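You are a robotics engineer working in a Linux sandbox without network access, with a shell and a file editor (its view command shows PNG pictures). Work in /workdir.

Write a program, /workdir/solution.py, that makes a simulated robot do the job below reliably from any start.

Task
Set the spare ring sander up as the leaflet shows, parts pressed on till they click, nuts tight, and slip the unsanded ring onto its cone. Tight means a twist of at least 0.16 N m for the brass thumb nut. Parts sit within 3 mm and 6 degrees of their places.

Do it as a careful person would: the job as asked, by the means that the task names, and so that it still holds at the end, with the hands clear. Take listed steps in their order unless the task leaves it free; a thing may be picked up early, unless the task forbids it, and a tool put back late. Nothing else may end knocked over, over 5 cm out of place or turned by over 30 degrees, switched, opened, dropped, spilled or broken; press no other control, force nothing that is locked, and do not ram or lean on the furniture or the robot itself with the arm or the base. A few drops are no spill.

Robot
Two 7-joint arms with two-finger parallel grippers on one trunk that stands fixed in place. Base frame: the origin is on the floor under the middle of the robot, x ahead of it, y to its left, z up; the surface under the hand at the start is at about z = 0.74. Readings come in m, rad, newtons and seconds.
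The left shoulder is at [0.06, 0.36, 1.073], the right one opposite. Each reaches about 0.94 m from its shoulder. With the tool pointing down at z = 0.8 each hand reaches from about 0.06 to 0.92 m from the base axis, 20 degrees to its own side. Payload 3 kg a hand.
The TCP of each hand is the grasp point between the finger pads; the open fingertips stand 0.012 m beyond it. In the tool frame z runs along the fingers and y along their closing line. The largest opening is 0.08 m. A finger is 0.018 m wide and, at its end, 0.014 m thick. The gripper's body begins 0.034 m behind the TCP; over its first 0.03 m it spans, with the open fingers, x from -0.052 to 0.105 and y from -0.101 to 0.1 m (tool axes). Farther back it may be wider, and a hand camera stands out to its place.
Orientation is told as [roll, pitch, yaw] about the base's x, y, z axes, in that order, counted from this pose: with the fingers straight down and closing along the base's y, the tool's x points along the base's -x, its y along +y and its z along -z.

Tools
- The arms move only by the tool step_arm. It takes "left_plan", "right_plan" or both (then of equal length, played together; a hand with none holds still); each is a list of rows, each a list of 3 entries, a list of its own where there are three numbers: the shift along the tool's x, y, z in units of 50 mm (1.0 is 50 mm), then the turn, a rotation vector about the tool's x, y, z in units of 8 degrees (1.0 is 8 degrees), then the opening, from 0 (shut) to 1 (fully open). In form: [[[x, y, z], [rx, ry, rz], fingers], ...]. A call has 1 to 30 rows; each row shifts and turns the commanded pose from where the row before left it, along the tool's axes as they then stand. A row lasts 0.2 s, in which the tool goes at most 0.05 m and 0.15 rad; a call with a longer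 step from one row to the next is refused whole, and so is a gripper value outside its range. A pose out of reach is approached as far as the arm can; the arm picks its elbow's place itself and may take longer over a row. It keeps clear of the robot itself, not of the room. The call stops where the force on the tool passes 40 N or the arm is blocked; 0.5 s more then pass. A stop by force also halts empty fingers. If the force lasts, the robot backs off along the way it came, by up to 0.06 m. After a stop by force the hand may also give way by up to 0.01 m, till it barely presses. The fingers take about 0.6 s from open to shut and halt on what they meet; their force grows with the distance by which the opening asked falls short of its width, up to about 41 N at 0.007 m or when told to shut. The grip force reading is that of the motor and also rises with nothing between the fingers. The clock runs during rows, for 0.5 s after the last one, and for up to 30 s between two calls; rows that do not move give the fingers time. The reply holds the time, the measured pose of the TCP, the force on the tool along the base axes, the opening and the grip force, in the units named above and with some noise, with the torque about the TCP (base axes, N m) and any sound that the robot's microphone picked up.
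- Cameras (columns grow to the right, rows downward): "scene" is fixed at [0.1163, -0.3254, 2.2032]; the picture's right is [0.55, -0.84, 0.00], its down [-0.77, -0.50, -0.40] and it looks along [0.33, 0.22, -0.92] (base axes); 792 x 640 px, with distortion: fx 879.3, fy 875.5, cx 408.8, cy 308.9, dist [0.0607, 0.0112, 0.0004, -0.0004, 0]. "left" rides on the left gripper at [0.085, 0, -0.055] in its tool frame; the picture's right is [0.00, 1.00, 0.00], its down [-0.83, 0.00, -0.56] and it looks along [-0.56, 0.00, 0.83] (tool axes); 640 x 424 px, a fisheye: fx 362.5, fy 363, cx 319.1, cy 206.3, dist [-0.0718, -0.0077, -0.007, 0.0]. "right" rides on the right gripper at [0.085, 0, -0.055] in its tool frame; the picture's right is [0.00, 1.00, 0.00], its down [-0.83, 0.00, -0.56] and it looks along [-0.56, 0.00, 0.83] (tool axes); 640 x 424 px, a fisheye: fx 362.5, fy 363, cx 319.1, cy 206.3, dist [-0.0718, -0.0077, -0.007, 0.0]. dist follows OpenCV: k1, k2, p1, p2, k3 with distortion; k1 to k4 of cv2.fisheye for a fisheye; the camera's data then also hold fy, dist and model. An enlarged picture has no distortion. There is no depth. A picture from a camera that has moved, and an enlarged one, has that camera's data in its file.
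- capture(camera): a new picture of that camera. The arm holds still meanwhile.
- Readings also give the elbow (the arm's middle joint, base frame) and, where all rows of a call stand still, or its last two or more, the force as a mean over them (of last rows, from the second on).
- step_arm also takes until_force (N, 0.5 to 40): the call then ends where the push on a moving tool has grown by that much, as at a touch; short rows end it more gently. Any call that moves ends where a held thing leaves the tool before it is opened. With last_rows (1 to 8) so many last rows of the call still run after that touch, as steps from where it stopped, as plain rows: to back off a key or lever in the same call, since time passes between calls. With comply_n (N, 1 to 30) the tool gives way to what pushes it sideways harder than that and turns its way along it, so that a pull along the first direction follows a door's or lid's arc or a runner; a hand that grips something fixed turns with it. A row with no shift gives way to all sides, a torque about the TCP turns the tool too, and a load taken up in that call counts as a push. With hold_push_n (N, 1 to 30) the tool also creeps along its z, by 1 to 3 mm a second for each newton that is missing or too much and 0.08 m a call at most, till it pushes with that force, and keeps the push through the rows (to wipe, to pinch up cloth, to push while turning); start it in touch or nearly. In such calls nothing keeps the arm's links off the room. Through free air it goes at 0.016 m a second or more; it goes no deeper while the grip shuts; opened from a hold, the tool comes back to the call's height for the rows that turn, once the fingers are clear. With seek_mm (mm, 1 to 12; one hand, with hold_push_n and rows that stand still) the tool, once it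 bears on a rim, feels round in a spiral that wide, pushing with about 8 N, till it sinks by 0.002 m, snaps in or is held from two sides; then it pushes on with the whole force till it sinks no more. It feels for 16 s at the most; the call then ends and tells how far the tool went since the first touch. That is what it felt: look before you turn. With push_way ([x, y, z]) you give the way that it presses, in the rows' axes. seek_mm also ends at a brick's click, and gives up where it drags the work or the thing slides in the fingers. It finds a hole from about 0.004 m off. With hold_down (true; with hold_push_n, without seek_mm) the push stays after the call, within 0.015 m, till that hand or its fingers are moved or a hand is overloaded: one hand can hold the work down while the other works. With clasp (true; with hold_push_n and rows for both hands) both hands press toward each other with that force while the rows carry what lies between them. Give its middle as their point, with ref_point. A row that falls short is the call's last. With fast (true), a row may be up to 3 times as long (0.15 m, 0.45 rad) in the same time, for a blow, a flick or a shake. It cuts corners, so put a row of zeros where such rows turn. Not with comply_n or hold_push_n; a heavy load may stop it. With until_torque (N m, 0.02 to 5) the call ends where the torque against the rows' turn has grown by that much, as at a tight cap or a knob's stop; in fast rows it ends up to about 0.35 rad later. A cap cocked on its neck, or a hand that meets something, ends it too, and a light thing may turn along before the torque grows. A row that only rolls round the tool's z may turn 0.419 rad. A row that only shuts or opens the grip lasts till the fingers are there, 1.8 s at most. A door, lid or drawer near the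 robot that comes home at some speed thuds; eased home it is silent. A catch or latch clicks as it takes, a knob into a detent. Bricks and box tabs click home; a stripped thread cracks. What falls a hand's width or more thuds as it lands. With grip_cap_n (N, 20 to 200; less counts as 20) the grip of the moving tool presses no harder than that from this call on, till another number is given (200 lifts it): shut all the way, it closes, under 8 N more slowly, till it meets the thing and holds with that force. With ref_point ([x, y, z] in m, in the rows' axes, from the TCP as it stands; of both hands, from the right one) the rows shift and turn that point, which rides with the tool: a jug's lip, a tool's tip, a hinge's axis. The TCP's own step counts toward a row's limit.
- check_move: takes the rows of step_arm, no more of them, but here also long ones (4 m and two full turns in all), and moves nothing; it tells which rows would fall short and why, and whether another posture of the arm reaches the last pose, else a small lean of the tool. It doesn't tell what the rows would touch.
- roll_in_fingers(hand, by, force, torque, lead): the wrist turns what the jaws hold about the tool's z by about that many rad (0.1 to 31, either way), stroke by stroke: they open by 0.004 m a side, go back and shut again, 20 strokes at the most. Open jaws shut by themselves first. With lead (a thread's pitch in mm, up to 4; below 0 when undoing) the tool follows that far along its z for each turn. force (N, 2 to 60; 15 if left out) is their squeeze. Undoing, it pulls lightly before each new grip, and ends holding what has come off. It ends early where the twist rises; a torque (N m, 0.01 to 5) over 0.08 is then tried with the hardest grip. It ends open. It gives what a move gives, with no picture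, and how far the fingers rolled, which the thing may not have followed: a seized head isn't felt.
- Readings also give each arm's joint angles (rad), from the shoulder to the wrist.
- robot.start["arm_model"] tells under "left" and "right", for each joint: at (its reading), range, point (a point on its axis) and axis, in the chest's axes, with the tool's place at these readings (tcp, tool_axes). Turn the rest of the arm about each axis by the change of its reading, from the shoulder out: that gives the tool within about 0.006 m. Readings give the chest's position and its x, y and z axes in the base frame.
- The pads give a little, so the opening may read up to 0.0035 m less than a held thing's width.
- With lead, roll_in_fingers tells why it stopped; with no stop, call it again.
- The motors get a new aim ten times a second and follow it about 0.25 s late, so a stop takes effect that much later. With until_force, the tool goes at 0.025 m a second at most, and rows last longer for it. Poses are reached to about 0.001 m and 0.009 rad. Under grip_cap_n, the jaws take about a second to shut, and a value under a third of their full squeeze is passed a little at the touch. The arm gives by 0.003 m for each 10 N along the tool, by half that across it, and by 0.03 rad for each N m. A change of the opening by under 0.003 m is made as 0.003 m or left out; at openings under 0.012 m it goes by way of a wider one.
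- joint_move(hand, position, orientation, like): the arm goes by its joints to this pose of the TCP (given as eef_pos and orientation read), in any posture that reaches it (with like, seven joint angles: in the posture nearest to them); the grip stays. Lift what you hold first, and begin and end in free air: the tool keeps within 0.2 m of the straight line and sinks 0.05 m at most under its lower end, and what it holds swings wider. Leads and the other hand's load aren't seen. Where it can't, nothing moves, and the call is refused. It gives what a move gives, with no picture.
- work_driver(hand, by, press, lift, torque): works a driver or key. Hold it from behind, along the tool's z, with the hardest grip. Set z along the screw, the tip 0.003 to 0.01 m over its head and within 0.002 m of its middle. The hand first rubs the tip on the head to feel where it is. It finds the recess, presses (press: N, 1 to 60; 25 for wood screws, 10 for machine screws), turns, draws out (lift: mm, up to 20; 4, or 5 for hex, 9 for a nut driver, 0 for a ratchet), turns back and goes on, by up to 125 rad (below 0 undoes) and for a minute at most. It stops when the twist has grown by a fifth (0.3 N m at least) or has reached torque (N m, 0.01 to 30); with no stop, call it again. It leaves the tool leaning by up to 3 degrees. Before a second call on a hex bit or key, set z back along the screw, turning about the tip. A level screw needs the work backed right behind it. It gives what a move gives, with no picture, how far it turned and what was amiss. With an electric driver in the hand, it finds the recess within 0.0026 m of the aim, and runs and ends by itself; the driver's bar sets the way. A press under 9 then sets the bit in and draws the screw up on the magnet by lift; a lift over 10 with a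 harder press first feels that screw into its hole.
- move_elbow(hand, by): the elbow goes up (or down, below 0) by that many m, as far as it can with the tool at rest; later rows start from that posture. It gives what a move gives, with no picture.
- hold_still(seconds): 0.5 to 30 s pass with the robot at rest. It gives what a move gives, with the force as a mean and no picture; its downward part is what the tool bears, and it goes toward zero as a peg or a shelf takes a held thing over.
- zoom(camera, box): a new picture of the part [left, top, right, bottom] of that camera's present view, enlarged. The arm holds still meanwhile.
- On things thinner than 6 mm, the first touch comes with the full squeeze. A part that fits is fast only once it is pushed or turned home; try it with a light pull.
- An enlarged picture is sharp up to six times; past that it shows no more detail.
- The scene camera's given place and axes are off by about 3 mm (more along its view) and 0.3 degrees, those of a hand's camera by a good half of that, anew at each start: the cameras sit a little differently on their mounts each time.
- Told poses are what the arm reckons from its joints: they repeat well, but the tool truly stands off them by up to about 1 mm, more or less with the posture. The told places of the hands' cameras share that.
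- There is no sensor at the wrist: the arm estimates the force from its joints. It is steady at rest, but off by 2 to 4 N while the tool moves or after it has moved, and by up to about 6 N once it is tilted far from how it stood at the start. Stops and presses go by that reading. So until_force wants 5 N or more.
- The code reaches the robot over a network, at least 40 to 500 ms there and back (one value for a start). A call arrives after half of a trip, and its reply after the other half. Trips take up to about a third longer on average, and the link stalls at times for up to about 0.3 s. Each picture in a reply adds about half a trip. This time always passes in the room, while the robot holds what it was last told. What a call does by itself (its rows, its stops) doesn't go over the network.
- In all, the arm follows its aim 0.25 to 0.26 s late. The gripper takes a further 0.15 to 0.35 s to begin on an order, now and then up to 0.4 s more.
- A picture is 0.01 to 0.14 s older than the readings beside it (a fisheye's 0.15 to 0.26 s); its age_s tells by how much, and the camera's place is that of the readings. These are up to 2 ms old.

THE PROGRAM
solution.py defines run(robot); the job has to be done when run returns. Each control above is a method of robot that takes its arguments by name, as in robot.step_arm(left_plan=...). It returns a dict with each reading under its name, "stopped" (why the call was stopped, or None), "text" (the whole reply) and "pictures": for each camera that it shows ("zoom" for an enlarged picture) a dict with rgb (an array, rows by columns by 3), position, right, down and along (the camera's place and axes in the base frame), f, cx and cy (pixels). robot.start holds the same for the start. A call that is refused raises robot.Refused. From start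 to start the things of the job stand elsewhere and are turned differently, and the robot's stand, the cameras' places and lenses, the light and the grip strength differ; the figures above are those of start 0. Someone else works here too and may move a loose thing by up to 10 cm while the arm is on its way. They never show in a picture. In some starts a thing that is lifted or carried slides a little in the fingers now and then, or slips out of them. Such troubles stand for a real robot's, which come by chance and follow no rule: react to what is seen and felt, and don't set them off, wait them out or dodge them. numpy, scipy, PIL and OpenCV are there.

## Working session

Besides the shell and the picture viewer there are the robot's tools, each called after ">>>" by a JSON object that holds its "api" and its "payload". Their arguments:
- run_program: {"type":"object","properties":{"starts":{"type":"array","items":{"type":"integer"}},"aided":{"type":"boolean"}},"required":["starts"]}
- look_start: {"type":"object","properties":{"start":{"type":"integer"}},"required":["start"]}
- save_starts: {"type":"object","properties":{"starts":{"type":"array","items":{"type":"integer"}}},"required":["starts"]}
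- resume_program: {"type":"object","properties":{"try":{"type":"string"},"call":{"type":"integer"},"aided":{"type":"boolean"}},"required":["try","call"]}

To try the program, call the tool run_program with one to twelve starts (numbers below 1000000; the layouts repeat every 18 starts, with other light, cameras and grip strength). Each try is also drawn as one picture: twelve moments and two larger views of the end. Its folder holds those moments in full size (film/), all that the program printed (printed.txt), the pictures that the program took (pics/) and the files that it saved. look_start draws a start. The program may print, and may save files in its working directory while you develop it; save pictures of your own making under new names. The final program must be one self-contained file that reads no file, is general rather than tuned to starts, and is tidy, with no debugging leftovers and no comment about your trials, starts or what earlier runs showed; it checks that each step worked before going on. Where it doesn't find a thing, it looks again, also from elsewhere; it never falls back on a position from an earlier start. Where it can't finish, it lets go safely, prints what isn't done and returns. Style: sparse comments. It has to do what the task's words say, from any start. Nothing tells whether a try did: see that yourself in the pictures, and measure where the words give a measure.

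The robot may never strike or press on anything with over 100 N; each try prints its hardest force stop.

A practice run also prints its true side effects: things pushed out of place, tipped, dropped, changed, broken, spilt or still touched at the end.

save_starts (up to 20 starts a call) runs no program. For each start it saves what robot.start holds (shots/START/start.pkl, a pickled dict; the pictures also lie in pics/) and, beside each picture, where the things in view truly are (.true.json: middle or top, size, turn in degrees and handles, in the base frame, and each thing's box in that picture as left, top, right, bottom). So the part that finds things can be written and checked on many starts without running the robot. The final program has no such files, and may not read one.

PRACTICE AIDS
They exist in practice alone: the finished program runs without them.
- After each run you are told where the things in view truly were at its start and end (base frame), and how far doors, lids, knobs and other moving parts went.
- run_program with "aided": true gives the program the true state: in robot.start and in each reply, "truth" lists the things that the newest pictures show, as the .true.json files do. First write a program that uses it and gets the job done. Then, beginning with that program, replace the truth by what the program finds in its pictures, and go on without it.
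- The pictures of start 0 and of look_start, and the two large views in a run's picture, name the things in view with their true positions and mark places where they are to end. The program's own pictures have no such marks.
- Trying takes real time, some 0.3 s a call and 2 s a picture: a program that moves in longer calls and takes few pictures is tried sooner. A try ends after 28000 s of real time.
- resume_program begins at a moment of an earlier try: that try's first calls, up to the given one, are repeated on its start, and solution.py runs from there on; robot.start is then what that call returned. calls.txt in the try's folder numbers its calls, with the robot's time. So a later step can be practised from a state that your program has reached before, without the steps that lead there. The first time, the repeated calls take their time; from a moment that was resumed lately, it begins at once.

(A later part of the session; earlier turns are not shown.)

```bash
cd /workdir; cat src/e_plan.py; cat src/z_dev.py
```

```text
# ---------------------------------------------------------------- planning

class Part:
    def __init__(self, seat):
        self.seat, self.kind = seat, seat.kind
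        self.frame = self.hint = self.site = None
        self.share, self.presses = 0.6, 0
        self.placed = self.fast = self.done = False

    def points(self):
        return apply(self.frame, self.kind.points)


class Bench:
    """What stands where, and the ways through it."""

    def __init__(self):
        self.motor, self.leaflets = pose((0, 0, 0.74)), None
        self.parts = [Part(seat) for seat in SEATS]

    @property
    def level(self):
        return self.motor[2, 3]

    def place_motor(self, frame):
        self.motor, self.leaflets = frame, self.leaflets or []
        for part in self.parts:
            if part.seat.pocket is not None:
                part.frame = frame @ part.seat.pocket

    def open_ground(self, place):
        """Whether a thing at that place is neither a print on the leaflet nor a thing of the other job."""
        return all(distance(shapes, at, place[None])[0] > 0
                   for shapes, at in [(KEEP_OFF, self.motor), *((LEAFLET, each) for each in self.leaflets)])

    def solids(self, but=None, fixed=(*MOTOR, *RACK, *KEEP_OFF)):
        if self.leaflets is None:
            return []
        parts = [(part.kind.shapes, part.frame) for part in self.parts if part.frame is not None and part is not but]
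        return [(fixed, self.motor), *((LEAFLET, frame) for frame in self.leaflets), *parts]

    def room(self, points, radii, solids, within=0.02):
        nearest = np.minimum(points[..., 2] - self.level, within)
        for shapes, frame in solids:
            nearest = np.minimum(nearest, distance(shapes, frame, points, within))
        return (nearest - radii).min(-1)

    def clearance(self, arm, hands, gap, solids, every=1):
        """The room that hand and arm keep at each pose, beyond what they need."""
        wrist, elbow, _ = posture(arm.side, hands)
        links = np.stack([hands[:, :3, 3] - hands[:, :3, 2] * back for back in (0.2, 0.25)]
                         + [wrist + (elbow - wrist) * share for share in (0, 0.2, 0.4, 0.6)], 1)
        return np.minimum(self.room(apply(hands, hand_points(gap)[::every]), HAND_ROOM[::every], solids),
                          self.room(links, 0.068, solids, 0.085))

    def laden(self, arm, hands, gaps):
        """The same, with what the hand holds or else with the fingers at any of these openings."""
        solids = self.solids()
        if not arm.load:
            return np.min([self.clearance(arm, hands, gap, solids) for gap in gaps], 0)
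        points = apply(hands @ inverse(arm.grip), arm.load.kind.points)
        return np.minimum(self.clearance(arm, hands, arm.opening, solids), self.room(points, 2 * MM, solids))

    def route(self, arm, goal):
        """Poses that take the hand and its load to `goal` by the lowest free way."""
        start, gaps = arm.aim, [arm.gap] + [arm.opening] * (abs(arm.gap - arm.opening) > 2 * MM)
        STATE['goal'] = goal  #DEV

        def above(end, height, draw):
            home = unit((arm.shoulder - end[:3, 3]) * (1, 1, 0))
            return shifted(end, Z * max(0, height - end[2, 3]) + home * draw)

        def upright(end):
            out = unit((end[:3, 3] - arm.shoulder) * (1, 1, 0))
            axes = turn(swing(end[:3, 2], -Z)) @ end[:3, :3]
            return pose(np.r_[(arm.shoulder + 0.5 * out)[:2], self.level + 0.32], axes)

        ends = np.array([start, goal])
        end_room, end_reach = self.laden(arm, ends, gaps), posture(arm.side, ends)[2].min()
        vias = [[]] + [[above(start, height, draws[0]), above(goal, height, draws[1])]
                       for draws in ((0, 0), (0.06, 0), (0, 0.06), (0.1, 0.1), (0.22, 0.22))
                       for height in self.level + np.array([0.08, 0.13, 0.19, 0.26, 0.32, 0.4])]
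        exits = [[end, end @ pose(-Z * 0.06), above(end, end[2, 3] + 0.08, 0), above(end, end[2, 3] + 0.04, 0.08)]
                 for end in ends]
        vias += [[out, upright(start), upright(goal), back] for out, back in itertools.product(*exits)]
        for wanted, via in itertools.product((10 * MM, 4 * MM, MM, -3 * MM), vias):
            for long_way in (False, True):
                corners = [start, *via, goal]
                legs = [(*pair, long_way and k == len(via) // 2) for k, pair in enumerate(zip(corners, corners[1:]))]
                hands = np.vstack([glide(*leg, stride=0.015) for leg in legs])
                if posture(arm.side, hands)[2].min() < min(0, end_reach - 0.05):
                    continue
                away = length(hands[:, None, :3, 3] - ends[:, :3, 3], axis=-1)
                needed = np.minimum(wanted, (end_room + 0.15 * away).min(1) - MM)
                if all((self.laden(arm, hands[k::4], gaps) >= needed[k::4]).all() for k in (2, 0, 1, 3) if k < len(hands)):
                    moves = [glide(*leg) for leg in legs if sum(apart(*leg[:2])) > 1e-4]
                    if wanted < 4 * MM or len(via) > 2: log('route', wanted / MM, len(via), long_way)  #DEV
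                    return [hand for move in moves for hand in (*move, move[-1])] or [goal]
        raise NoWay('there is no free way for the hand')

    def viewpoint(self, arm, points, but=None, axes=None, unlike=None, span=None):
        """The cost and pose of a good view of the points, with the hand in `axes` if given; `unlike` is an eye
        to keep away from."""
        middle = points.mean(0)
        span = span or max(0.14, 2.5 * length(points - middle, axis=1).max())
        points = points[::len(points) // 40 + 1]
        if axes is None:
            aims = [(0.5 * s, 0, 1) for s in (BOTH if arm.load else [0])]
            axes = [leaning(yaw * DEG, tilt * DEG) for yaw in range(0, 360, 30) for tilt in (-20, 0, 17, 34, 50)]
        else:
            aims, axes = [(u, v, 1) for u in (0, -0.35, 0.35) for v in (0, -0.2, -0.36, 0.2)], [axes]
        options = [(pose(middle - each @ apply(CAMERA, unit(np.array([aim])) * span * far)[0], each),
                    2 * (far - 1) + 0.5 * length(aim[:2])) for each in axes for aim in aims for far in (1, 1.3, 1.7)]
        hands, costs = (np.array(each) for each in zip(*options))
        eyes = (hands @ CAMERA)[:, :3, 3]
        costs += 2 * (1 - unit(eyes - middle)[:, 2]) + 2 * length(hands[:, :3, 3] - arm.pose[:3, 3], axis=1)
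        costs += 0.3 * length(turn_of(arm.pose[:3, :3].T @ hands[:, :3, :3]), axis=1)
        if unlike is not None:
            costs += 10 * np.maximum(0, 0.5 - length(swing(unit(eyes - middle), unit(unlike - middle)), axis=1))
        costs[(posture(arm.side, hands)[2] < 0.2) | (hands[:, 2, 3] < self.level + 0.07)] = np.inf
        best = np.inf, None
        for k in np.argsort(costs):
            if costs[k] >= best[0]:
                break
            if self.laden(arm, hands[k:k + 1], (FULL_GAP, 0))[0] > 10 * MM:
                hiders = self.solids(but) + arm.solids(hands[k], arm.opening if arm.load else FULL_GAP)
                cost = costs[k] + 6 * (1 - in_view(points, eyes[k], hiders, 0).mean())
                best = min(best, (cost, hands[k]), key=lambda each: each[0])
        return best

    def stance(self, arms, hands, gap, part, stroke, off):
        """The first arm and pose from which the hand can come in along `stroke` and touch the part alone;
        the part was seen `off` the axis of its seat."""
        for slack, hand, arm in itertools.product((0, 1.5 * MM), hands, arms):
            ends = shifted(hand, np.array([0 * stroke, -stroke]))
            if posture(arm.side, ends)[2].min() > 0.3 and self.clearance(arm, shifted(ends, -off), gap, self.solids(part)).min() > -slack:
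                return arm, ends
        raise NoWay('the hand cannot get at it')

    def free_spots(self, part, near):
        """Places on the bench with room round them, those on the way between the points `near` first."""
        grid = np.array([(x, y, 0) for x in np.arange(-0.34, 0.1, 0.03) for y in np.arange(-0.46, 0.47, 0.03)])
        grid = apply(self.motor, grid)
        room = np.min([distance(shapes, frame, grid + Z * height, 0.2) for shapes, frame in self.solids(part)
                       for height in (0.005, 0.088)], axis=0) - part.kind.size
        costs = sum(length((grid - point)[:, :2], axis=1) for point in near) - 4 * np.minimum(room, 0.09)
        costs += 3 * np.maximum(0, grid[:, 0] - 0.7) + 3 * np.maximum(0, 0.42 - grid[:, 0])
        spots = []
        for k in np.argsort(costs):
            if room[k] > 0.03 and all(length(grid[k] - spot) > 0.1 for spot in spots):
                spots.append(grid[k])
        return spots[:8]


class Choices:
    """What each grip costs an arm with the part at each of `frames`; clashes are looked for only when needed."""

    def __init__(self, bench, arm, part, frames, seated=False, extra=0.0, held=False):
        self.bench, self.arm, self.part, self.frames, self.seated = bench, arm, part, frames, seated
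        kind = part.kind
        self.grips, self.widths = (arm.grip[None], np.array([arm.width])) if held else (kind.grips, kind.widths)
        lean = np.arccos(np.clip(-frames[:, 2, :3] @ self.grips[:, :3, 2].T, -1, 1))
        self.costs = np.full(lean.shape, np.inf)
        rows, columns = np.nonzero((lean < 64 * DEG) & np.isfinite(extra))
        hands = frames[rows] @ self.grips[columns]
        low = np.minimum((hands[:, 2] @ HAND_CORNERS.T).min(1) - 5 * MM, (hands[:, 2] @ PAD_CORNERS.T).min(1) - MM)
        reach = posture(arm.side, hands)[2]
        costs = 1.5 * lean[rows, columns] ** 2 + 3 * np.maximum(0, 0.6 - reach) + (0 if held else kind.costs[columns] / 2)
        self.costs[rows, columns] = np.where((low > bench.level) & (reach > 0.15), costs, np.inf)
        self.costs += extra
        self.best, self.exits = self.costs.min(0), {}

    def confirm(self, grip):
        """Whether the grip's best frame is known to be free; if not, it is looked into."""
        row = self.costs[:, grip].argmin()
        if (row, grip) in self.exits:
            return True
        room, self.exits[row, grip] = self.way_out(self.frames[row], self.grips[grip], self.widths[grip])
        self.costs[row, grip] += max(0, 1 - room / (3 * MM)) ** 2 if room > 0 else np.inf
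        self.best[grip] = self.costs[:, grip].min()
        if len(self.exits) == 25:
            self.sift()
        return False

    def sift(self):
        """Strikes out at one go the grips in which a few points of the hand clash already."""
        solids = self.bench.solids(self.part)
        spread = np.sign(hand_points(0.1)[:, 1] - hand_points(0)[:, 1])[:, None] * Y / 2
        for some in (np.s_[::60], np.s_[7::17]):
            rows, columns = np.nonzero(np.isfinite(self.costs))
            points = hand_points(SPARE)[some] + self.widths[columns, None, None] * spread[some]
            clash = self.bench.room(apply(self.frames[rows] @ self.grips[columns], points), HAND_ROOM[some], solids, 5 * MM) <= 0
            self.costs[rows[clash], columns[clash]] = np.inf
        self.best = self.costs.min(0)

    def way_out(self, frame, grip, width):
        """The room left at the grip and on the best way from it, and the poses of that way."""
        bench, arm, kind, seat = self.bench, self.arm, self.part.kind, self.part.seat
        hand, others = frame @ grip, bench.solids(self.part)
        everything = [*others, (kind.shapes, frame)]
        if bench.room(apply(hand, hand_points(width + SPARE)), HAND_ROOM, everything, 6 * MM) <= 0:
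            return 0, None
        entry = np.linspace(0, seat.depth + 14 * MM, 6) if self.seated else np.zeros(1)
        hands = shifted(hand, entry[:, None] * (bench.motor[:3, :3] @ seat.way))
        room = bench.clearance(arm, hands, width, others).min() * (posture(arm.side, hands)[2].min() > 0.1)
        back = -hand[:3, 2]
        for out in (Z, back, unit(back * (1, 1, 0) + 0.2 * Z)) if room > 0 else ():
            hands = shifted(hand, np.r_[[0 * Z], Z * 0.01 + np.linspace(0, 0.05, 5)[:, None] * out])
            free = min(room, bench.clearance(arm, hands, width + SPARE, everything).min())
            if free > 0 and posture(arm.side, hands)[2].min() > 0 and (
                    self.seated or bench.room(apply(hands[1:] @ inverse(grip), kind.points), MM, others).min() > 0):
                return free, hands[[0, 1, -1]]
        return 0, None

    def forbid(self, frame):
        self.costs[(self.frames[:, :3, :3] * frame[:3, :3]).sum((1, 2)) > 2.8] = np.inf
        self.best = self.costs.min(0)

    def chosen(self, grip):
        row = self.costs[:, grip].argmin()
        return self.frames[row], self.exits[row, grip]


class Move:
    """One carry: the arm, its grip, the way out from the part, the part's next frame and the way out from that."""

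    def __init__(self, cost, take, put, grip):
        self.cost, self.arm, self.seated, self.width = cost, put.arm, put.seated, put.widths[grip]
        self.grip, self.source = put.grips[grip], take.chosen(grip)[1]
        self.frame, self.target = put.chosen(grip)


def pair_up(take, put, limit=np.inf):
    """The cheapest carry between two sets of choices, or None."""
    while True:
        costs = take.best + put.best
        grip = costs.argmin()
        if costs[grip] >= limit:
            return None
        if take.confirm(grip) and put.confirm(grip):
            return Move(costs[grip], take, put, grip)


def best_of(takes, puts, limit=12):
    best = None
    for take, put in zip(takes, puts):
        best = pair_up(take, put, best.cost if best else limit) or best
    return best


def plan(bench, arms, part):
    """The next carry for a part: to its seat if one grip serves both ends, else to a better place on the bench;
    None if the hand cannot get at it."""
    kind = part.kind
    goals = bench.motor @ part.seat.frame @ kind.twins
    extra = np.zeros((len(goals), 1))
    if kind.reverse is not None:
        goals, extra = np.r_[goals, goals @ pose(axes=turn(kind.reverse))], np.r_[extra, extra + 3]
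    fits = [Choices(bench, arm, part, goals, True, extra + 0.5 * k) for k, arm in enumerate(arms)]

    def grabs(frame):
        return [Choices(bench, arm, part, kind.lying(frame, bench.level) @ kind.twins) for arm in arms]

    def lay(takes, rest, spots, leads_on):
        for place in spots:
            frames, costs = kind.set_down(rest, place)
            puts = [Choices(bench, take.arm, part, frames, extra=costs[:, None] + np.where(take.best < np.inf, 0.5 * k, np.inf))
                    for k, take in enumerate(takes)]
            for _ in range(5):
                move = best_of(takes, puts)
                if not move or leads_on(move.frame):
                    break
                for put in puts:
                    put.forbid(move.frame)
                move = None
            if move:
                return move
        return None

    takes = [Choices(bench, arm, part, part.frame @ kind.twins) for arm in arms]
    move = best_of(takes, fits)
    if not move and best_of(takes, takes, 20):
        spots, handiest = bench.free_spots(part, [part.frame[:3, 3], goals[0, :3, 3]]), kind.rests[0]
        move = lay(takes, handiest, spots, lambda frame: best_of(grabs(frame), fits, 3))
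        for rest in kind.rests[1:]:
            move = move or lay(takes, rest, spots, lambda frame: lay(grabs(frame), handiest, spots[:3], lambda _: True))
    return move


def rake_shifts(bench, part):
    """Slides over the bench that bring the part into more open ground or nearer, as (gain, shift), best first."""
    middle, tall = part.frame[:3, 3], bench.solids(part, (*CASING, *SHAFT, *STUB, *KEEP_OFF))

    def ease(places):
        room = np.min([distance(shapes, frame, places + Z * height, 0.1) for shapes, frame in tall for height in (0, 0.06)], 0)
        far = np.min([length(places - SHOULDER * (1, side, 1), axis=-1) for side in BOTH], 0)
        return room - np.maximum(0, far - 0.76)

    angles, spans = np.arange(0, 360, 15)[:, None] * DEG, np.arange(9) * 0.01
    ways = unit(turn(angles * Z) @ part.frame[:3, np.abs(part.frame[2, :3]).argmin()] * (1, 1, 0))
    shifts = ways[:, None] * spans[:, None]
    room = bench.room(part.points() + Z * 3 * MM + shifts[:, :, None], 0, bench.solids(part), 4 * MM)
    gains = ease(middle + shifts) - ease(middle[None]) + 0.1 * spans
    gains *= np.cumprod(room > room[:, :1] - MM, 1) * (1 - 0.6 * (not part.kind.round) * np.sin(2 * angles) ** 4)
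    found = [(row[k], each[k]) for row, each in zip(gains, shifts) for k in {row.argmax(), row[:4].argmax()}]
    return sorted((each for each in found if each[0] > 8 * MM), key=lambda each: -each[0])


def rake_stroke(bench, arm, grip, part):
    """The best slide that the taper's tip can give the part: its gain, then the shift and the hand's poses
    above the stroke, at its start and at its end."""
    tip = np.r_[part.frame[:2, 3], bench.level + np.clip(1.2 * (part.frame[2, 3] - bench.level), 7 * MM, 16 * MM)]
    points = part.points()[part.points()[:, 2] > tip[2] - 3 * MM] - tip
    spine = np.arange(-67.5, 68, 7.5)[:, None] * MM * Z
    radii = np.minimum(8.1 * MM - 0.096 * spine[:, 2], 11.6 * MM)
    limits = np.array([1, 1, np.pi, 0 if part.kind.round else 9 * MM])

    def judge(trials, shift):
        """Scores and strokes of trials: the taper's slant and spin, and its tip's place across the part."""
        way, axes = unit(shift), turn(trials[:, :3] * (1, 1, 0)) @ DOWN @ turn(trials[:, 2:3] * Z)
        ups, overhang = -axes[:, None, :, 2], -axes[:, :, 2] @ way
        back = (points[:, 2] * (overhang[:, None] / ups[..., 2] + 0.1) - points @ way).max(1, keepdims=True) + 6 * MM
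        path = (tip + trials[:, 3:] * np.cross(Z, way) - back * way)[:, None] + np.linspace(0, 1, 4)[:, None] * (shift + 5 * MM * way)
        tapers = pose(np.concatenate([path[:, ::3] + 0.05 * ups, path], 1) + 67.5 * MM * ups, axes[:, None])
        strokes = tapers @ grip
        lean, reach = np.arccos(np.clip(-strokes[:, 0, 2, 2], -1, 1)), posture(arm.side, strokes)[2].min(1)
        slant = length(trials[:, :2], axis=1)
        able = (lean < 66 * DEG) & (reach > 0.2) & (overhang < 0.5) & (slant < 1)
        room = np.full(len(trials), -np.inf)
        room[able] = np.min([bench.room(apply(tapers[able], spine), radii + 2 * MM, bench.solids(part)).min(1),
                             *(bench.clearance(arm, strokes[able, k], 23 * MM, bench.solids(), 3) for k in (2, 5))], 0)
        costs = slant ** 2 + lean ** 2 + 2 * np.maximum(0, overhang) + 3 * np.maximum(0, 0.6 - reach) + 60 * np.abs(trials[:, 3])
        return np.minimum(room, 8 * MM) / (2 * MM) - costs, strokes

    for gain, shift in rake_shifts(bench, part):
        trials = RANDOM.uniform(-1, 1, (2500, 4)) * limits
        for spread in (0.1, 0.05, 0.03, 0):
            scores, strokes = judge(trials, shift)
            best = np.argsort(-scores)[:12]
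            trials = np.r_[trials[best], trials[best].repeat(12, 0) + RANDOM.normal(size=(144, 4)) * limits * (1, 1, 0.5, 3) * spread]
            trials[:, 3] = trials[:, 3].clip(-limits[3], limits[3])
        for score, stroke in zip(scores[best], strokes[best]):
            if score > -4 and bench.clearance(arm, stroke, 23 * MM, bench.solids()).min() > 0:
                return gain, (shift, *stroke[[0, 2, -1]])
    return 0, None


def rake_grip(bench, arms, taper, part):
    """The move that takes the taper as nearly along the fingers as can be, with the arm that rakes best."""
    best = 0, None
    for arm in arms:
        take = Choices(bench, arm, taper, taper.frame @ TAPER.twins, extra=8 * (1 - TAPER.grips[:, 2, 2]) + 60 * (TAPER.grips[:, 2, 3] + 0.06))
        if move := pair_up(take, take):
            best = max(best, (rake_stroke(bench, arm, move.grip, part)[0], move), key=lambda each: each[0])
    return best[1]


import os, time, traceback  #DEV
KEEP_ON, SKIP, T0, STATE = True, (), time.time(), dict(t=0, truth=[], pic=0)  #DEV
NAMES = dict(zip((CAPACITOR, COVER, NUT, FLANGE, DRUM, FELT, COLLAR, PAN, TAPER, CONE, CLAMP, RING), ('black capacitor', 'capacitor cover', 'brass thumb nut', 'steel flange', 'emery drum', 'hard felt wheel', 'black locking collar', 'blue dust pan', 'steel taper', 'sandpaper cone', 'brass clamp ring', 'unsanded ring')))  #DEV
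def text(x):  #DEV
    if isinstance(x, (list, tuple, np.ndarray)): return '[' + ' '.join(text(e) for e in x) + ']'  #DEV
    return (f'{x:.2f}' if abs(x) < 10 else f'{x:.1f}') if isinstance(x, (float, np.floating)) else str(x)  #DEV
def log(*words, to='log.txt'):  #DEV
    if STATE['t']: open(to, 'a').write(f"{STATE['t']:.0f} " + ' '.join(text(w) for w in words) + '\n')  #DEV
def describe(h):  #DEV
    lean = swing(-Z, h[:3, 2]); yaw = turn_of(turn(-lean) @ h[:3, :3] @ DOWN)[2]; t = h[:3, :3].T @ lean  #DEV
    return f'{yaw/DEG:.0f}/{t[1]/DEG:.0f}' + (f'/{t[0]/DEG:.0f}' if abs(t[0]) > .02 else '')  #DEV
def trace(arm, reply):  #DEV
    STATE['t'], STATE['truth'] = reply['time_s'], reply.get('truth', STATE['truth'])  #DEV
    STATE['pic'] += STATE['t'] > 0  #DEV
    if time.time() - T0 > 11000: raise SystemExit('dev time limit')  #DEV
    extra = [l for l in reply['text'].splitlines() if not l.startswith(('left_', 'right_', 'chest', 'time_s', 'stops so far', 'truth')) and 'until_force' not in l]  #DEV
    log(STATE['pic'], arm.name[0], arm.pose[:3, 3] / MM, describe(arm.pose), 'F', arm.force, 'op', arm.opening / MM, 'q', reply[arm.name + '_joint angles'], 'room', posture(arm.side, arm.pose)[2], 'elbow', (posture(arm.side, arm.pose)[1] - reply[arm.name + '_elbow']) / MM, 'W', round(time.time() - T0), extra, to='calls.log')  #DEV
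    if any('heard' in l for l in extra): log('HEARD', [l for l in extra if 'heard' in l])  #DEV
    if reply.get('stopped') and 'as much as was asked' not in reply['stopped']: log('STOPPED', reply['stopped'][:150])  #DEV
def trace_picture(arm, reply, picture):  #DEV
    STATE['truth'] = reply.get('truth', []); STATE['pic'] += 1; picture.number = STATE['pic']  #DEV
    log(STATE['pic'], 'picture', to='calls.log')  #DEV
def audit(pictures, shapes, frame, six, share, sigma):  #DEV
    if not STATE['t']: return  #DEV
    kind = next((k for k in NAMES if k.shapes is shapes), None)  #DEV
    name = kind.name if kind else next(k for k, v in globals().items() if v is shapes)  #DEV
    true = [np.array(t['centre']) - frame[:3, 3] for t in STATE['truth'] if kind and t['name'] == NAMES[kind]]  #DEV
    numbers = [p.number for p in pictures]  #DEV
    log('fit', name, numbers, 'share', share, 'moved', six[:3] / MM, six[3:] / DEG, *(('true-est', min(true, key=length) / MM) if true else ('at', frame[:3, 3] / MM, turn_of(frame)[2] / DEG)))  #DEV
    import json; open('fits.jsonl', 'a').write(json.dumps(dict(name=name, pics=numbers, share=share, sigma=list(map(float, sigma)), frame=frame.tolist(), cams=[p.frame.tolist() for p in pictures], hiders=[[f.tolist() for _, f in p.hiders] for p in pictures], true=(min(true, key=length) + frame[:3, 3]).tolist() if true else None)) + '\n')  #DEV
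def hopeless(part, trouble):  #DEV
    part.troubles = getattr(part, 'troubles', 0) + 1  #DEV
    return KEEP_ON and ('no grip' in str(trouble) or 'not found' in str(trouble) or part.troubles >= 3)  #DEV
def skipped(part):  #DEV
    return part.kind.name in SKIP  #DEV
def dump(job):  #DEV
    import pickle; b = job.bench  #DEV
    pickle.dump(dict(motor=b.motor, leaflets=b.leaflets, frames=[p.frame for p in b.parts], goal=STATE.get('goal'), arms=[dict(name=a.name, side=a.side, aim=a.aim, pose=a.pose, gap=a.gap, opening=a.opening, load=a.load and b.parts.index(a.load), grip=a.grip, width=a.width) for a in job.arms]), open(f"state{STATE['t']:.0f}.pkl", 'wb'))  #DEV
def hand_solids(hand, gap): return [(HAND[1:2], hand), *((FINGER, hand @ frame) for frame in finger_frames(gap))]  #DEV
```

```bash
cd /workdir; cat src/b_models.py; cat dev/mock.py; cat dev/build.py; cat dev/ed.py; cat dev/x2.py
```

```text
# ---------------------------------------------------------------- the things

BOTH = (-1, 1)
ALONG_Y = turn(-X * np.pi / 2)
AXIS = dict(at=(0, 0, 88), axes=ALONG_Y)

# The motor's frame lies on the bench under its middle; the long shaft points along +y.
STUDS = [Shape([(0, 162), (2.95, 162), (2.95, 217, -0.8), (0, 217)], at=(0, 36.5 * s, 0)) for s in BOTH]
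TOP = [block((-25, -57, 140), (25, 57, 162), 1, 1),
       Shape([(0, 162), (3, 162), (3, 168.4, 0.8), (0, 168.4, 0.8)], (13.5, 20.3)),
       *(block((-3, 7.5 * s, 161), (3, 12.6 * s, 162.2)) for s in BOTH), *STUDS]
HUBS = Shape([(0, -94.7), (26.4, -94.7, 1.5), (26.4, 94.7, 1.5), (0, 94.7)], **AXIS)
SHAFT = [HUBS, Shape([(0, 94.7), (11, 94.7), (11, 111), (5.96, 111), (5.96, 183, -2), (0, 183)], **AXIS)]
STUB = [HUBS, Shape([(0, -121), (8, -121, -1.25), (8, -94.7), (0, -94.7)], **AXIS)]
BRACKETS = [block((64 * s, 73 * t - 195, 0), corner, 0.5, 0.5) for s in BOTH for t in BOTH
            for corner in ((58 * s, 52 * t - 195, 8), (39.5 * s, 79 * t - 195, 8))]
CASING = [Shape([(0, -88), (27, -88), (46, -81), (58, -70), (65, -55), (65, 55), (58, 70), (46, 81), (27, 88), (0, 88)],
                seen=False, **AXIS),
          *(Shape([(0, -69), (9, -69), (9, 69), (0, 69)], at=(51 * s, 0, 88 + 51 * t), axes=ALONG_Y, seen=False)
            for s in BOTH for t in BOTH),
          block((-55, -50, 0), (55, 50, 40), seen=False), block((-68.5, -26, 70), (-60, 26, 106), seen=False),
          block((-63.6, -58.2, 0), (63.6, 58.2, 8.4), 2, 2), block((55, -27, 62), (91.4, 27, 116), 3, 3)]
MOTOR = [*CASING, *TOP, *SHAFT, STUB[1], *BRACKETS]
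RACK = [block((-212.5, -412, 0), (-137.5, 350, 8)),
        *(block((-175 - x, y - half, 8), (-175 + x, y + half, 14)) for x, y, half in (
            (22, 305, 14.5), (18, 245, 9.5), (21, 180, 11.5), (18, 120, 9.5), (16, 55, 11.5), (14.5, -27, 13),
            (12, -119, 4), (16.5, -192, 6), (12, -260, 4), (17, -325, 9), (14, -380, 10.5)))]
# The wall, and the end of the bench where another job stands.
KEEP_OFF = [block((290, -900, 0), (400, 1200, 900)), block((-80, 555, 0), (90, 1200, 140)),
            block((80, 535, 0), (290, 1200, 275))]

# A leaflet's frame lies in the middle of its front foot.
LEAFLET = [block((54, -225, -40), (107, 225, 277), axes=turn(Y * 27 * DEG)), block((50, -225, 0), (300, 225, 90))]
LEAFLET_RIM = [Lines([(135, -210, 265), (0, -210, 0), (0, 210, 0), (135, 210, 265)])]

HAND = [block((22, -13, -80), (110, 13, -45)), block((-22, -101, -64), (22, 101, -34)),
        block((-32, -101, -107), (32, 101, -64)), block((-52, -16, -77), (-22, 16, -41)),
        block((-25, -88, -147), (25, 88, -110)), Shape([(0, -160), (44, -160), (44, -107), (0, -107)])]
PAD = [block((-9, 0, -5), (9, 14.5, 12))]
FINGER = [*PAD, block((-10.5, 10, -34), (10.5, 26, -20)),
          block((-10.5, 5.6, -22), (10.5, 19.6, -5), axes=turn(X * 31 * DEG))]


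def finger_frames(gap):
    return [pose(Y * gap / 2), pose(-Y * gap / 2, turn(Z * np.pi))]


def pad_lines(gap):
    chains = [[(8.78, 2, 10.4), (8.78, 13.8, 10.4)], [(8.78, 2, -4.83), (8.78, 9, -4.83)],
              [(8.78, 9.47, 9.9), (8.78, 9.47, -4.3)], [(8.78, 14.35, 9.7), (8.78, 14.35, -4.1)],
              [(-8.78, 2, -4.83), (-8.78, 6.5, -4.83)]]
    return [Lines(*((chain + Y * gap / MM / 2) * (1, s, 1) for chain in chains for s in BOTH))]


HAND_SKIN = np.r_[skin(HAND[:2], 11 * MM), skin(HAND[2:], 16 * MM)]
HAND_SKIN = HAND_SKIN[distance(HAND, np.eye(4), HAND_SKIN + Z * 0.5 * MM) > -0.1 * MM]
PAD_SKIN, FINGER_SKIN = skin(PAD, 4 * MM), skin(FINGER[1:], 8 * MM)
FINGER_ROOM = np.r_[np.full(len(PAD_SKIN), 1.0 * MM), np.full(len(FINGER_SKIN), 2 * MM)]
HAND_ROOM = np.r_[FINGER_ROOM, FINGER_ROOM, np.full(len(HAND_SKIN), 4 * MM)]
SPARE = 10 * MM
PAD_FACE = np.array([(x, 0, z) for x in np.linspace(-8, 8, 9) for z in np.linspace(-4, 10, 8)]) * MM
PAD_CORNERS = np.array([(9 * s * MM, 14 * t * MM, 12 * MM, 1) for s in BOTH for t in BOTH])
HAND_CORNERS = np.array([(x, y, shape.high[2], 1) for shape in HAND[:4]
                         for x in (shape.low[0], shape.high[0]) for y in (shape.low[1], shape.high[1])])


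def hand_points(gap):
    return np.vstack([*(apply(frame, np.r_[PAD_SKIN, FINGER_SKIN]) for frame in finger_frames(gap)), HAND_SKIN])


# Colours against the bench's wood: log brightness, log red/green, log blue/green; then their spreads.
BLACK = (-0.15, -0.22, 0.18), (0.45, 0.08, 0.1)
GREY = (0.5, -0.19, 0.12), (0.3, 0.06, 0.07)
STEEL = (0.7, -0.18, 0.12), (0.6, 0.09, 0.1)
WHITE = (0.88, -0.18, 0.1), (0.35, 0.07, 0.08)
RED = (-0.08, 0.33, 0.11), (0.5, 0.12, 0.12)
TAN = (0.7, -0.1, -0.07), (0.3, 0.06, 0.08)
BRASS = (0.1, 0.0, -0.7), (0.9, 0.25, 0.3)
BLUE = (0.35, -0.38, 0.21), (0.4, 0.07, 0.08)
GREEN = (0.45, -0.28, 0.12), (0.45, 0.045, 0.06)

SPINS = [Z * angle * DEG for angle in range(0, 360, 15)]
HALF_TURNS = [Z * 0, Z * np.pi]
FLAT, ON_EDGE, ON_SIDE, UPSET = Z * 0, Y * np.pi / 2, X * np.pi / 2, X * np.pi


class Kind:
    """A sort of part. `holds` are (middle, closing axis, width) in mm, `twins` the turns that leave it alike,
    `rests` the turns in which it can lie, the handiest first; turned by `reverse` it fits as well; set down
    tilted by `rocks` degrees, it still comes to rest."""

    def __init__(self, name, shapes, colour, holds, twins=SPINS, rests=(ON_EDGE, FLAT), reverse=None, squeeze=200,
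                 rocks=0):
        self.name, self.shapes, self.colour, self.reverse, self.squeeze = name, shapes, colour, reverse, squeeze
        self.rocks = turn([FLAT] + [Y * s * rocks * DEG for s in BOTH if rocks])
        self.points = skin(shapes, 6 * MM)
        self.twins = pose(axes=turn(twins))
        self.round = twins is SPINS
        self.rests, self.size = turn(rests), length(self.points, axis=1).max()
        tilts = (78, 90, 96, 106, 117) if self.size > 0.05 else range(0, 181 if reverse is None else 91, 15)
        self.postures = [turn(Z * yaw) @ axes for axes in (turn(np.outer(tilts, Y) * DEG) if self.round else self.rests)
                         for yaw in np.arange(0, 1, 1 / (1 + int((20 + 400 * self.size) * length(axes[:2, 2]))) if self.round else 1 / 36) * 2 * np.pi]
        found = []
        for middle, closing, width in holds:
            level = np.c_[np.cross(closing, np.roll(closing, 1)), closing, np.roll(closing, 1)]
            axes = turn(np.arange(0, 360, 5)[:, None] * DEG * closing) @ level
            grips = np.vstack([pose((middle - axes @ (side, 0, depth)) * MM, axes)
                               for side in (0, 4, -4, 7, -7) for depth in (2.5, 6, 8.5, 10)])
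            gaps = distance(shapes, np.eye(4), apply(grips, PAD_FACE + Y * width / 2 * MM), 2 * MM)
            touch = np.clip(1 - gaps / (1.5 * MM), 0, 1).mean(1)
            found.append((grips, np.full(len(grips), width * MM), touch))
        grips, widths, touch = (np.concatenate(each) for each in zip(*found))
        for width in set(widths):
            touch[widths == width] /= touch[widths == width].max()
        firm = touch > 0.35
        self.grips, self.widths, self.costs = grips[firm], widths[firm], 3 * (1 - touch[firm]) ** 2

    def standing(self, axes, place):
        return pose(place - Z * (self.points @ axes[2]).min(), axes)

    def lying(self, frame, level):
        """The frame in which it comes to rest on the bench from this one."""
        ups = np.vstack([self.twins[:, :3, :3] @ rest[2] for rest in self.rests]) @ frame[:3, :3].T
        if self.round:
            ups = np.array([rest[2, 2] * frame[:3, 2] + length(rest[2, :2]) * unit(across(Z, frame[:3, 2]))
                            for rest in self.rests])
        return self.standing(turn(swing(ups[ups[:, 2].argmax()], Z)) @ frame[:3, :3], np.r_[frame[:2, 3], level])

    def set_down(self, rest, place):
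        """The frames in which it may be let go to lie in that rest, and their costs."""
        twins = turn(HALF_TURNS if self.round else [FLAT])
        options = [(self.standing(turn(Z * yaw * DEG) @ rest @ rock @ twin, place), 0.3 * (k > 0))
                   for k, rock in enumerate(self.rocks) for twin in twins for yaw in range(0, 360, 30)]
        return (np.array(each) for each in zip(*options))


def disc(name, colour, radius, bore, width, *bevels):
    holds = [((0, 0, 0), Y, 2 * radius), *(((radius - 6, 0, 0), Z * s, width) for s in BOTH)]
    kind = Kind(name, [tube(radius, bore, width, *bevels)], colour, holds, reverse=UPSET, rocks=7)
    kind.costs += 2 * (kind.widths < kind.widths.max())
    return kind


CAPACITOR = Kind('capacitor', [block((-13, -20, -16), (13, 20, 16), 1.5, 1.5, 1.5)], BLACK,
                 [(middle, closing * s, width) for s in BOTH for middle, closing, width in (
                     ((0, 0, 0), X, 26), ((0, 0, 7), X, 26), ((0, 0, 0), Z, 32), ((-5, 0, 0), Z, 32), ((0, 0, 0), Y, 40),
                     *(((6.5 * t, 0, 13 * u), Y, 40) for t in BOTH for u in BOTH),
                     *(((0, 14 * t, 13), X, 26) for t in BOTH))],
                 [FLAT], (FLAT, ON_EDGE, -ON_EDGE, ON_SIDE, -ON_SIDE, UPSET), reverse=Z * np.pi,
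                 rocks=10)
COVER = Kind('capacitor cover',
             [Shape([(9.8, -21), (12.3, -21), (12.3, 21, 7), (-60, 21), (-60, 18.5), (9.8, 18.5)], (11.1, 41.7)),
              Lines(*(circle((0, 36.5 * s, 21), 3.7) for s in BOTH))], GREY,
             [((0, 0, height), X * s, 46.8) for s in BOTH for height in (6, -8)] + [((0, 0, 0), Z * s, 42) for s in BOTH],
             HALF_TURNS, (FLAT, ON_EDGE, -ON_EDGE, UPSET))
NUT = Kind('thumb nut', [Shape([(3.3, -8), (5.3, -8), (5.3, -1.3), (12, -1.3), (12, 8, -0.62), (3.3, 8, -0.85)])],
           BRASS, [((0, 0, 3), Y, 24)], rests=(FLAT, ON_EDGE / 2, ON_EDGE, UPSET), rocks=7)
FLANGE = disc('flange', STEEL, 16.95, 6.34, 10.05)
DRUM = disc('emery drum', (RED, TAN), 26.9, 6.34, 20)
FELT = disc('felt wheel', WHITE, 23.94, 6.34, 14)
COLLAR = disc('locking collar', BLACK, 12.95, 6.22, 14)
PAN = Kind('dust pan',
           [Shape([(-120, -18), (11, -18, 5), (11, 18, 0.8), (8.2, 18, 0.8), (8.2, -15.5, 3), (-120, -15.5)], (44, 59))],
           BLUE, [(middle, closing * s, 2.8) for s in BOTH for t in BOTH
                  for middle, closing in (((53.6 * t, 0, 8), X), ((0, 68.6 * t, 8), Y))], HALF_TURNS, [FLAT])
TAPER = Kind('steel taper',
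             [Shape([(8, -67.5, -0.5), (11.6, -67.5, -0.5), (11.6, -37.5, 2), (1.55, 67.5), (0, 67.5),
                     (0, -43), (8, -43)])], STEEL, [((0, 0, height), Y, 23) for height in (-50, -44)], rests=[Y * 95 * DEG])
CONE = Kind('sandpaper cone',
            [Shape([(11.36, -55), (13, -55), (11.9, -42.4), (13.9, -42.4), (13.9, -37), (11.4, -37), (3.06, 55), (0, 55),
                    (0, 52), (1.6, 52)])], RED, [((0, 0, -42), Y, 27)], rests=[Y * 96.5 * DEG], squeeze=20)
CLAMP = disc('clamp ring', BRASS, 14.32, 11.53, 9, 0.6, 0.47)
RING = disc('unsanded ring', STEEL, 11.17, 9.66, 12.05, 0.33, 0.35)


class Seat:
    """Where a part goes, in the motor's frame and in mm: it enters along -`way` over the last `depth`, and a click
    fit stops `detent` short till it is pressed. `site` is what it is aimed at, `pocket` its place in the rack,
    `fork` the opening that bears on its back, `aside` the side from which it has to come."""

    def __init__(self, kind, middle, way, depth, site, pocket=None, detent=0, fork=None, aside=(0, 0, 0)):
        self.kind, self.way, self.depth, self.site, self.detent = kind, way, depth * MM, site, detent * MM
        self.frame = pose(np.array(middle) * MM, turn(swing(Z, way)))
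        self.pocket = pocket and pose(np.array((-175, *pocket)) * MM, self.frame[:3, :3])
        self.fork, self.aside = fork, np.array(aside) * MM


SEATS = [Seat(CAPACITOR, (0, 0, 178), Z, 6.3, TOP, detent=5, fork=0),
         Seat(COVER, (0, 0, 183), Z, 54.5, TOP),
         Seat(NUT, (0, 36.5, 218), Z, 7, STUDS),
         Seat(NUT, (0, -36.5, 218), Z, 7, STUDS),
         Seat(FLANGE, (0, 116, 88), Y, 72, SHAFT, (245, 24.8), fork=16),
         Seat(DRUM, (0, 131, 88), Y, 62, SHAFT, (305, 34.6), fork=16),
         Seat(FELT, (0, 148, 88), Y, 42, SHAFT, (180, 31.7), fork=16),
         Seat(FLANGE, (0, 160, 88), Y, 28, SHAFT, (120, 24.8), fork=16),
         Seat(COLLAR, (0, 174, 88), Y, 16, SHAFT, (55, 21), detent=1.5, fork=14),
         Seat(PAN, (0, -195, 18), Z, 8.3, BRACKETS, aside=(0, -16, 0)),
         Seat(TAPER, (0, -166, 88), -Y, 22.3, STUB, (-77.5, 19.6), detent=2, fork=0),
         Seat(CONE, (0, -189, 88), -Y, 99.5, STUB, (-230, 21), detent=1.5, fork=0),
         Seat(CLAMP, (0, -156.5, 88), -Y, 92, STUB, (-325, 22), detent=2, fork=24),
         Seat(RING, (0, -176.5, 88), -Y, 73.5, STUB, (-380, 19), fork=20)]
"""kinematic smoke test: no physics, no pictures"""
from t11 import *
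import sol
class Mock:
    class Refused(Exception): pass
    def __init__(s,n):
        s.p={'left':pose((.63,.25,1.08),DOWN),'right':pose((.56,-.24,1.12),DOWN)}; s.op={'left':.08,'right':.08}; s.t=0; s.calls=0; s.pics=0; s.rolls=0
        s.lens=json.load(open('/workdir/start0/pics/000_left.json'))
        s.start=s.reply(); s.start['pictures']={k:s.pic(k) for k in s.p}
    def pic(s,k):
        c=s.p[k]@CAMERA; return dict(s.lens,rgb=np.full((424,640,3),90,np.uint8),position=c[:3,3],right=c[:3,0],down=c[:3,1],along=c[:3,2])
    def reply(s,stopped=None,text=''):
        r=dict(time_s=s.t,stopped=stopped,text=text); s.calls+=1
        for k,p in s.p.items():
            r.update({k+'_eef_pos':p[:3,3].copy(),k+'_orientation':Rotation.from_matrix(p[:3,:3]@DOWN).as_euler('xyz'),k+'_opening':s.op[k],k+'_ft_force':[0.,0,0],k+'_joint angles':[0.]*7,k+'_elbow':np.zeros(3)})
        return r
    def step_arm(s,left_plan=None,right_plan=None,**o):
        k,rows=('left',left_plan) if left_plan else ('right',right_plan); json.dumps([rows,o]); assert 0<len(rows)<=30
        for d,w,g in rows:
            assert length(d)<=1 and length(w)*8*DEG<=.15 and 0<=g<=1
            s.p[k]=s.p[k]@pose(np.array(d)*.05,turn(np.array(w)*8*DEG)); s.t+=.2
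            if g*.08>s.op[k] or not s.held(k): s.op[k]=g*.08 if g or 'grip_cap_n' not in o else s.op[k]-SPARE/2
        s.t+=.7
        return s.reply(text='heard: snap' if sys._getframe(2).f_code.co_name=='push' and RANDOM.random()<.1 else '')
    def held(s,k): return any(a.name==k and a.load for a in s.job.arms)
    def capture(s,camera): s.pics+=1; return dict(text='',pictures={camera:s.pic(camera)})
    def zoom(s,camera,box): s.pics+=1; json.dumps(box); return dict(text='',pictures={'zoom':s.pic(camera)})
    def roll_in_fingers(s,hand,**o): s.rolls+=1; s.t+=55; return s.reply('the twist rose to the torque' if s.rolls%3==0 else None)
def go(n):
    os.chdir('/tmp'); 
    for f in ('log.txt','calls.log'): open(f,'w')
    w=world(n); r=Mock(n); job=r.job=Job(r); t0=time.time()
    def loc(p,sh,f,sig,*a,**k):
        if sh is NUT.shapes and abs(f[2,3]-.954)<1e-4: f=shifted(f,-Z*.002)
        return f,.8
    sol.locate=loc; Arm.calibrate=lambda s:None
    def fm(): job.bench.place_motor(w.motor); job.bench.leaflets=list(w.leaflets); return True
    job.find_motor=fm
    def cands(part,*a):
        f=w.parts[job.bench.parts.index(part)].frame
        f=f if part.hint is None else pose(part.hint,f[:3,:3]); sol.recognise=lambda *a:(.8,f)
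        return [(.8,f[:3,3])]
    job.candidates=cands
    job.survey()
    for p in job.bench.parts: job.mount(p)
    job.finish(); print(n,'done',[int(p.done) for p in job.bench.parts],'sim',round(r.t),'calls',r.calls,'pics',r.pics,'cpu',round(time.time()-t0))
if __name__=='__main__':
    for n in sys.argv[1:]: go(int(n))
"""build.py [final] [NAME=value ...] -> solution.py"""
import glob, sys, re
s=''.join(open(f).read() for f in sorted(glob.glob('/workdir/src/?_*.py')))
if 'final' in sys.argv:
    out=[]; lines=s.split('\n')
    for k,l in enumerate(lines):
        if l.endswith('#DEV'): continue
        if k and lines[k-1].endswith(':  #DEV') and lines[k-1].lstrip().startswith('if not KEEP_ON'): l=l[4:]
        out.append(l)
    s='\n'.join(out).rstrip('\n')+'\n'
else:
    s+=''.join(a+'\n' for a in sys.argv[1:] if '=' in a)
compile(s,'solution.py','exec'); open('/workdir/solution.py','w').write(s); print(len(s.split('\n')),'lines')
def sub(f,a,b):
    f='/workdir/src/'+f; s=open(f).read(); assert s.count(a)==1,(f,a,s.count(a)); open(f,'w').write(s.replace(a,b))
def between(f,a,b,new):
    f='/workdir/src/'+f; s=open(f).read(); assert s.count(a)==1,(a,s.count(a)); i=s.index(a); j=s.index(b,i+len(a)) if b else len(s); open(f,'w').write(s[:i]+new+s[j:])

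import json
def truth_of(kind, near):
    ts=[t for t in STATE['truth'] if t['name']==NAMES[kind]]
    return min(ts,key=lambda t:length(np.subtract(t['centre'][:2],near[:2]))) if ts else None
def drop(job, part, rng, pace):
    bench=job.bench
    move=plan(bench,job.arms,part)
    for _ in range(2):
        if not move:
            job.rake(part); move=plan(bench,job.arms,part)
    if not move: log('NOPLAN',part.kind.name); return
    arm=move.arm
    log('== carry', part.kind.name, arm.name, describe(move.source[0]), '>', describe(move.target[0]), move.seated, move.cost)
    if not job.take(part,move): 
        move=plan(bench,job.arms,part); arm=move.arm
        if not job.take(part,move): return
    seat=part.seat
    goal=shifted(move.target[0],seat.way*(seat.depth+.014)+seat.aside) if move.seated else move.target[-1]
    poses=bench.route(arm,goal); rows=[]; aims=[arm.aim]
    for there in [*poses,None,None]:
        there=aims[-1] if there is None else there
        shift,angle=apart(aims[-1],there)
        for left in range(int(max(shift/pace,angle/.147))+1,0,-1):
            step=inverse(aims[-1])@there; step=np.r_[np.round(step[:3,3]/left,4),np.round(turn_of(step)/left,3)]
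            rows.append([(step[:3]/.05).tolist(),(step[3:]/(8*DEG)).tolist(),0]); aims.append(aims[-1]@nudge(step))
    k=0 if rng.random()<.15 else rng.integers(0,max(1,len(rows)-2)); rows=rows[:k+4]
    if k==0: rows=[[[0,0,0],[0,0,0],0] for _ in range(4)]
    for r in rows[k:]: r[2]=min(1,(arm.width+.012)/.08)
    grip=arm.grip; arm.load=None
    for first in range(0,len(rows),30): arm.read(job.robot.step_arm(**{arm.name+'_plan':rows[first:first+30]}))
    arm.aim=arm.pose; arm.gap=.08; arm.follow([],rest=8); hand=arm.pose
    at=aims[min(k+1,len(aims)-1)]@inverse(grip)
    others=[p.frame for p in bench.parts]
    rec=dict(name=part.kind.name,index=bench.parts.index(part),pace=pace,k=int(k),rows=len(aims),at=at.tolist(),hand=hand.tolist(),motor=bench.motor.tolist(),leaflets=[l.tolist() for l in bench.leaflets],frames=[None if f is None else f.tolist() for f in others],pics=[])
    def keep(p): rec['pics'].append(dict(n=p.number,cam=p.frame.tolist(),hand=p.hand.tolist())); return p
    arm=job.view(patch(hand[:3,3],bench.level+.01,.06),[arm],but=part,span=.33); keep(arm.capture())
    known=[p.frame[:3,3] for p in bench.parts if p.kind is part.kind and p.frame is not None]
    ts=[t for t in STATE['truth'] if t['name']==NAMES[part.kind] and all(length(np.subtract(t['centre'],c))>.012 for c in known)]
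    if not ts:
        STATE['truth']=job.robot.capture(camera='scene').get('truth',[]); STATE['pic']+=1; log(STATE['pic'],'picture',to='calls.log')
        ts=[t for t in STATE['truth'] if t['name']==NAMES[part.kind] and all(length(np.subtract(t['centre'],c))>.012 for c in known)]
    t=ts[0] if ts else None; rec['true']=t
    log('DROP',part.kind.name,'pace',pace,k,len(aims),'from',(at-bench.motor)[:3,3]/MM,'to',t and (np.array(t['centre'])-bench.motor[:3,3])/MM)
    if t and t['centre'][2]>.7:
        c=np.array(t['centre']); size=length(part.kind.points,axis=1).max(); eye=None; c2=c+rng.normal(size=3)*(.004,.004,0)
        with suppress(NoWay):
            for _ in range(2):
                pts=patch(c2,bench.level+.015,max(size,.02))
                arm=job.view(pts,but=part,span=max(.2,.08+size),unlike=eye)
                eye=keep(arm.zoom(patch(c2,bench.level+.015,size),25*MM)).frame[:3,3]
        part.frame=pose(c,turn(Z*(t['yaw']+90)*DEG)@part.kind.rests[0])
    open('drops.jsonl','a').write(json.dumps(rec)+'\n')
def run(robot):
    job=Job(robot); job.survey(); bench=job.bench
    rng=np.random.default_rng(int(abs(robot.start['left_eef_pos'][0])*1e6)+int(robot.start['pictures']['left']['rgb'].sum()))
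    for lost in sorted(bench.parts,key=lambda each: each.kind is not PAN):
        if lost.frame is None:
            with suppress(Trouble): job.find(lost)
    order=[9,0,1,2,3]+list(range(4,9))+[10,11,12,13]; mount_taper=rng.random()<.6
    for i in [0,1,2,3]:
        part=bench.parts[i]
        try:
            for _ in range(2):
                if part.frame is None: job.find(part)
                if not plan(bench,job.arms,part): job.rake(part)
        except Trouble as e: log('TROUBLE',part.kind.name,e); dump(job)
        except Exception: log('CRASH',traceback.format_exc())
        if job.arms[0].load: job.put_away(job.arms[0])
    for i in order:
        part=bench.parts[i]
        try:
            if job.arms[0].load: job.put_away(job.arms[0])
            if part.frame is None: continue
            if i==9 or i==10 and mount_taper:
                job.carry(part)
                if part.placed: part.frame=bench.motor@part.seat.frame
            elif i in (1,3) and rng.random()<.5: continue
            else: drop(job,part,rng,rng.choice([.048,.02]))
        except Trouble as e: log('TROUBLE',part.kind.name,e); dump(job)
        except Exception: log('CRASH',traceback.format_exc())
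    job.finish()
```

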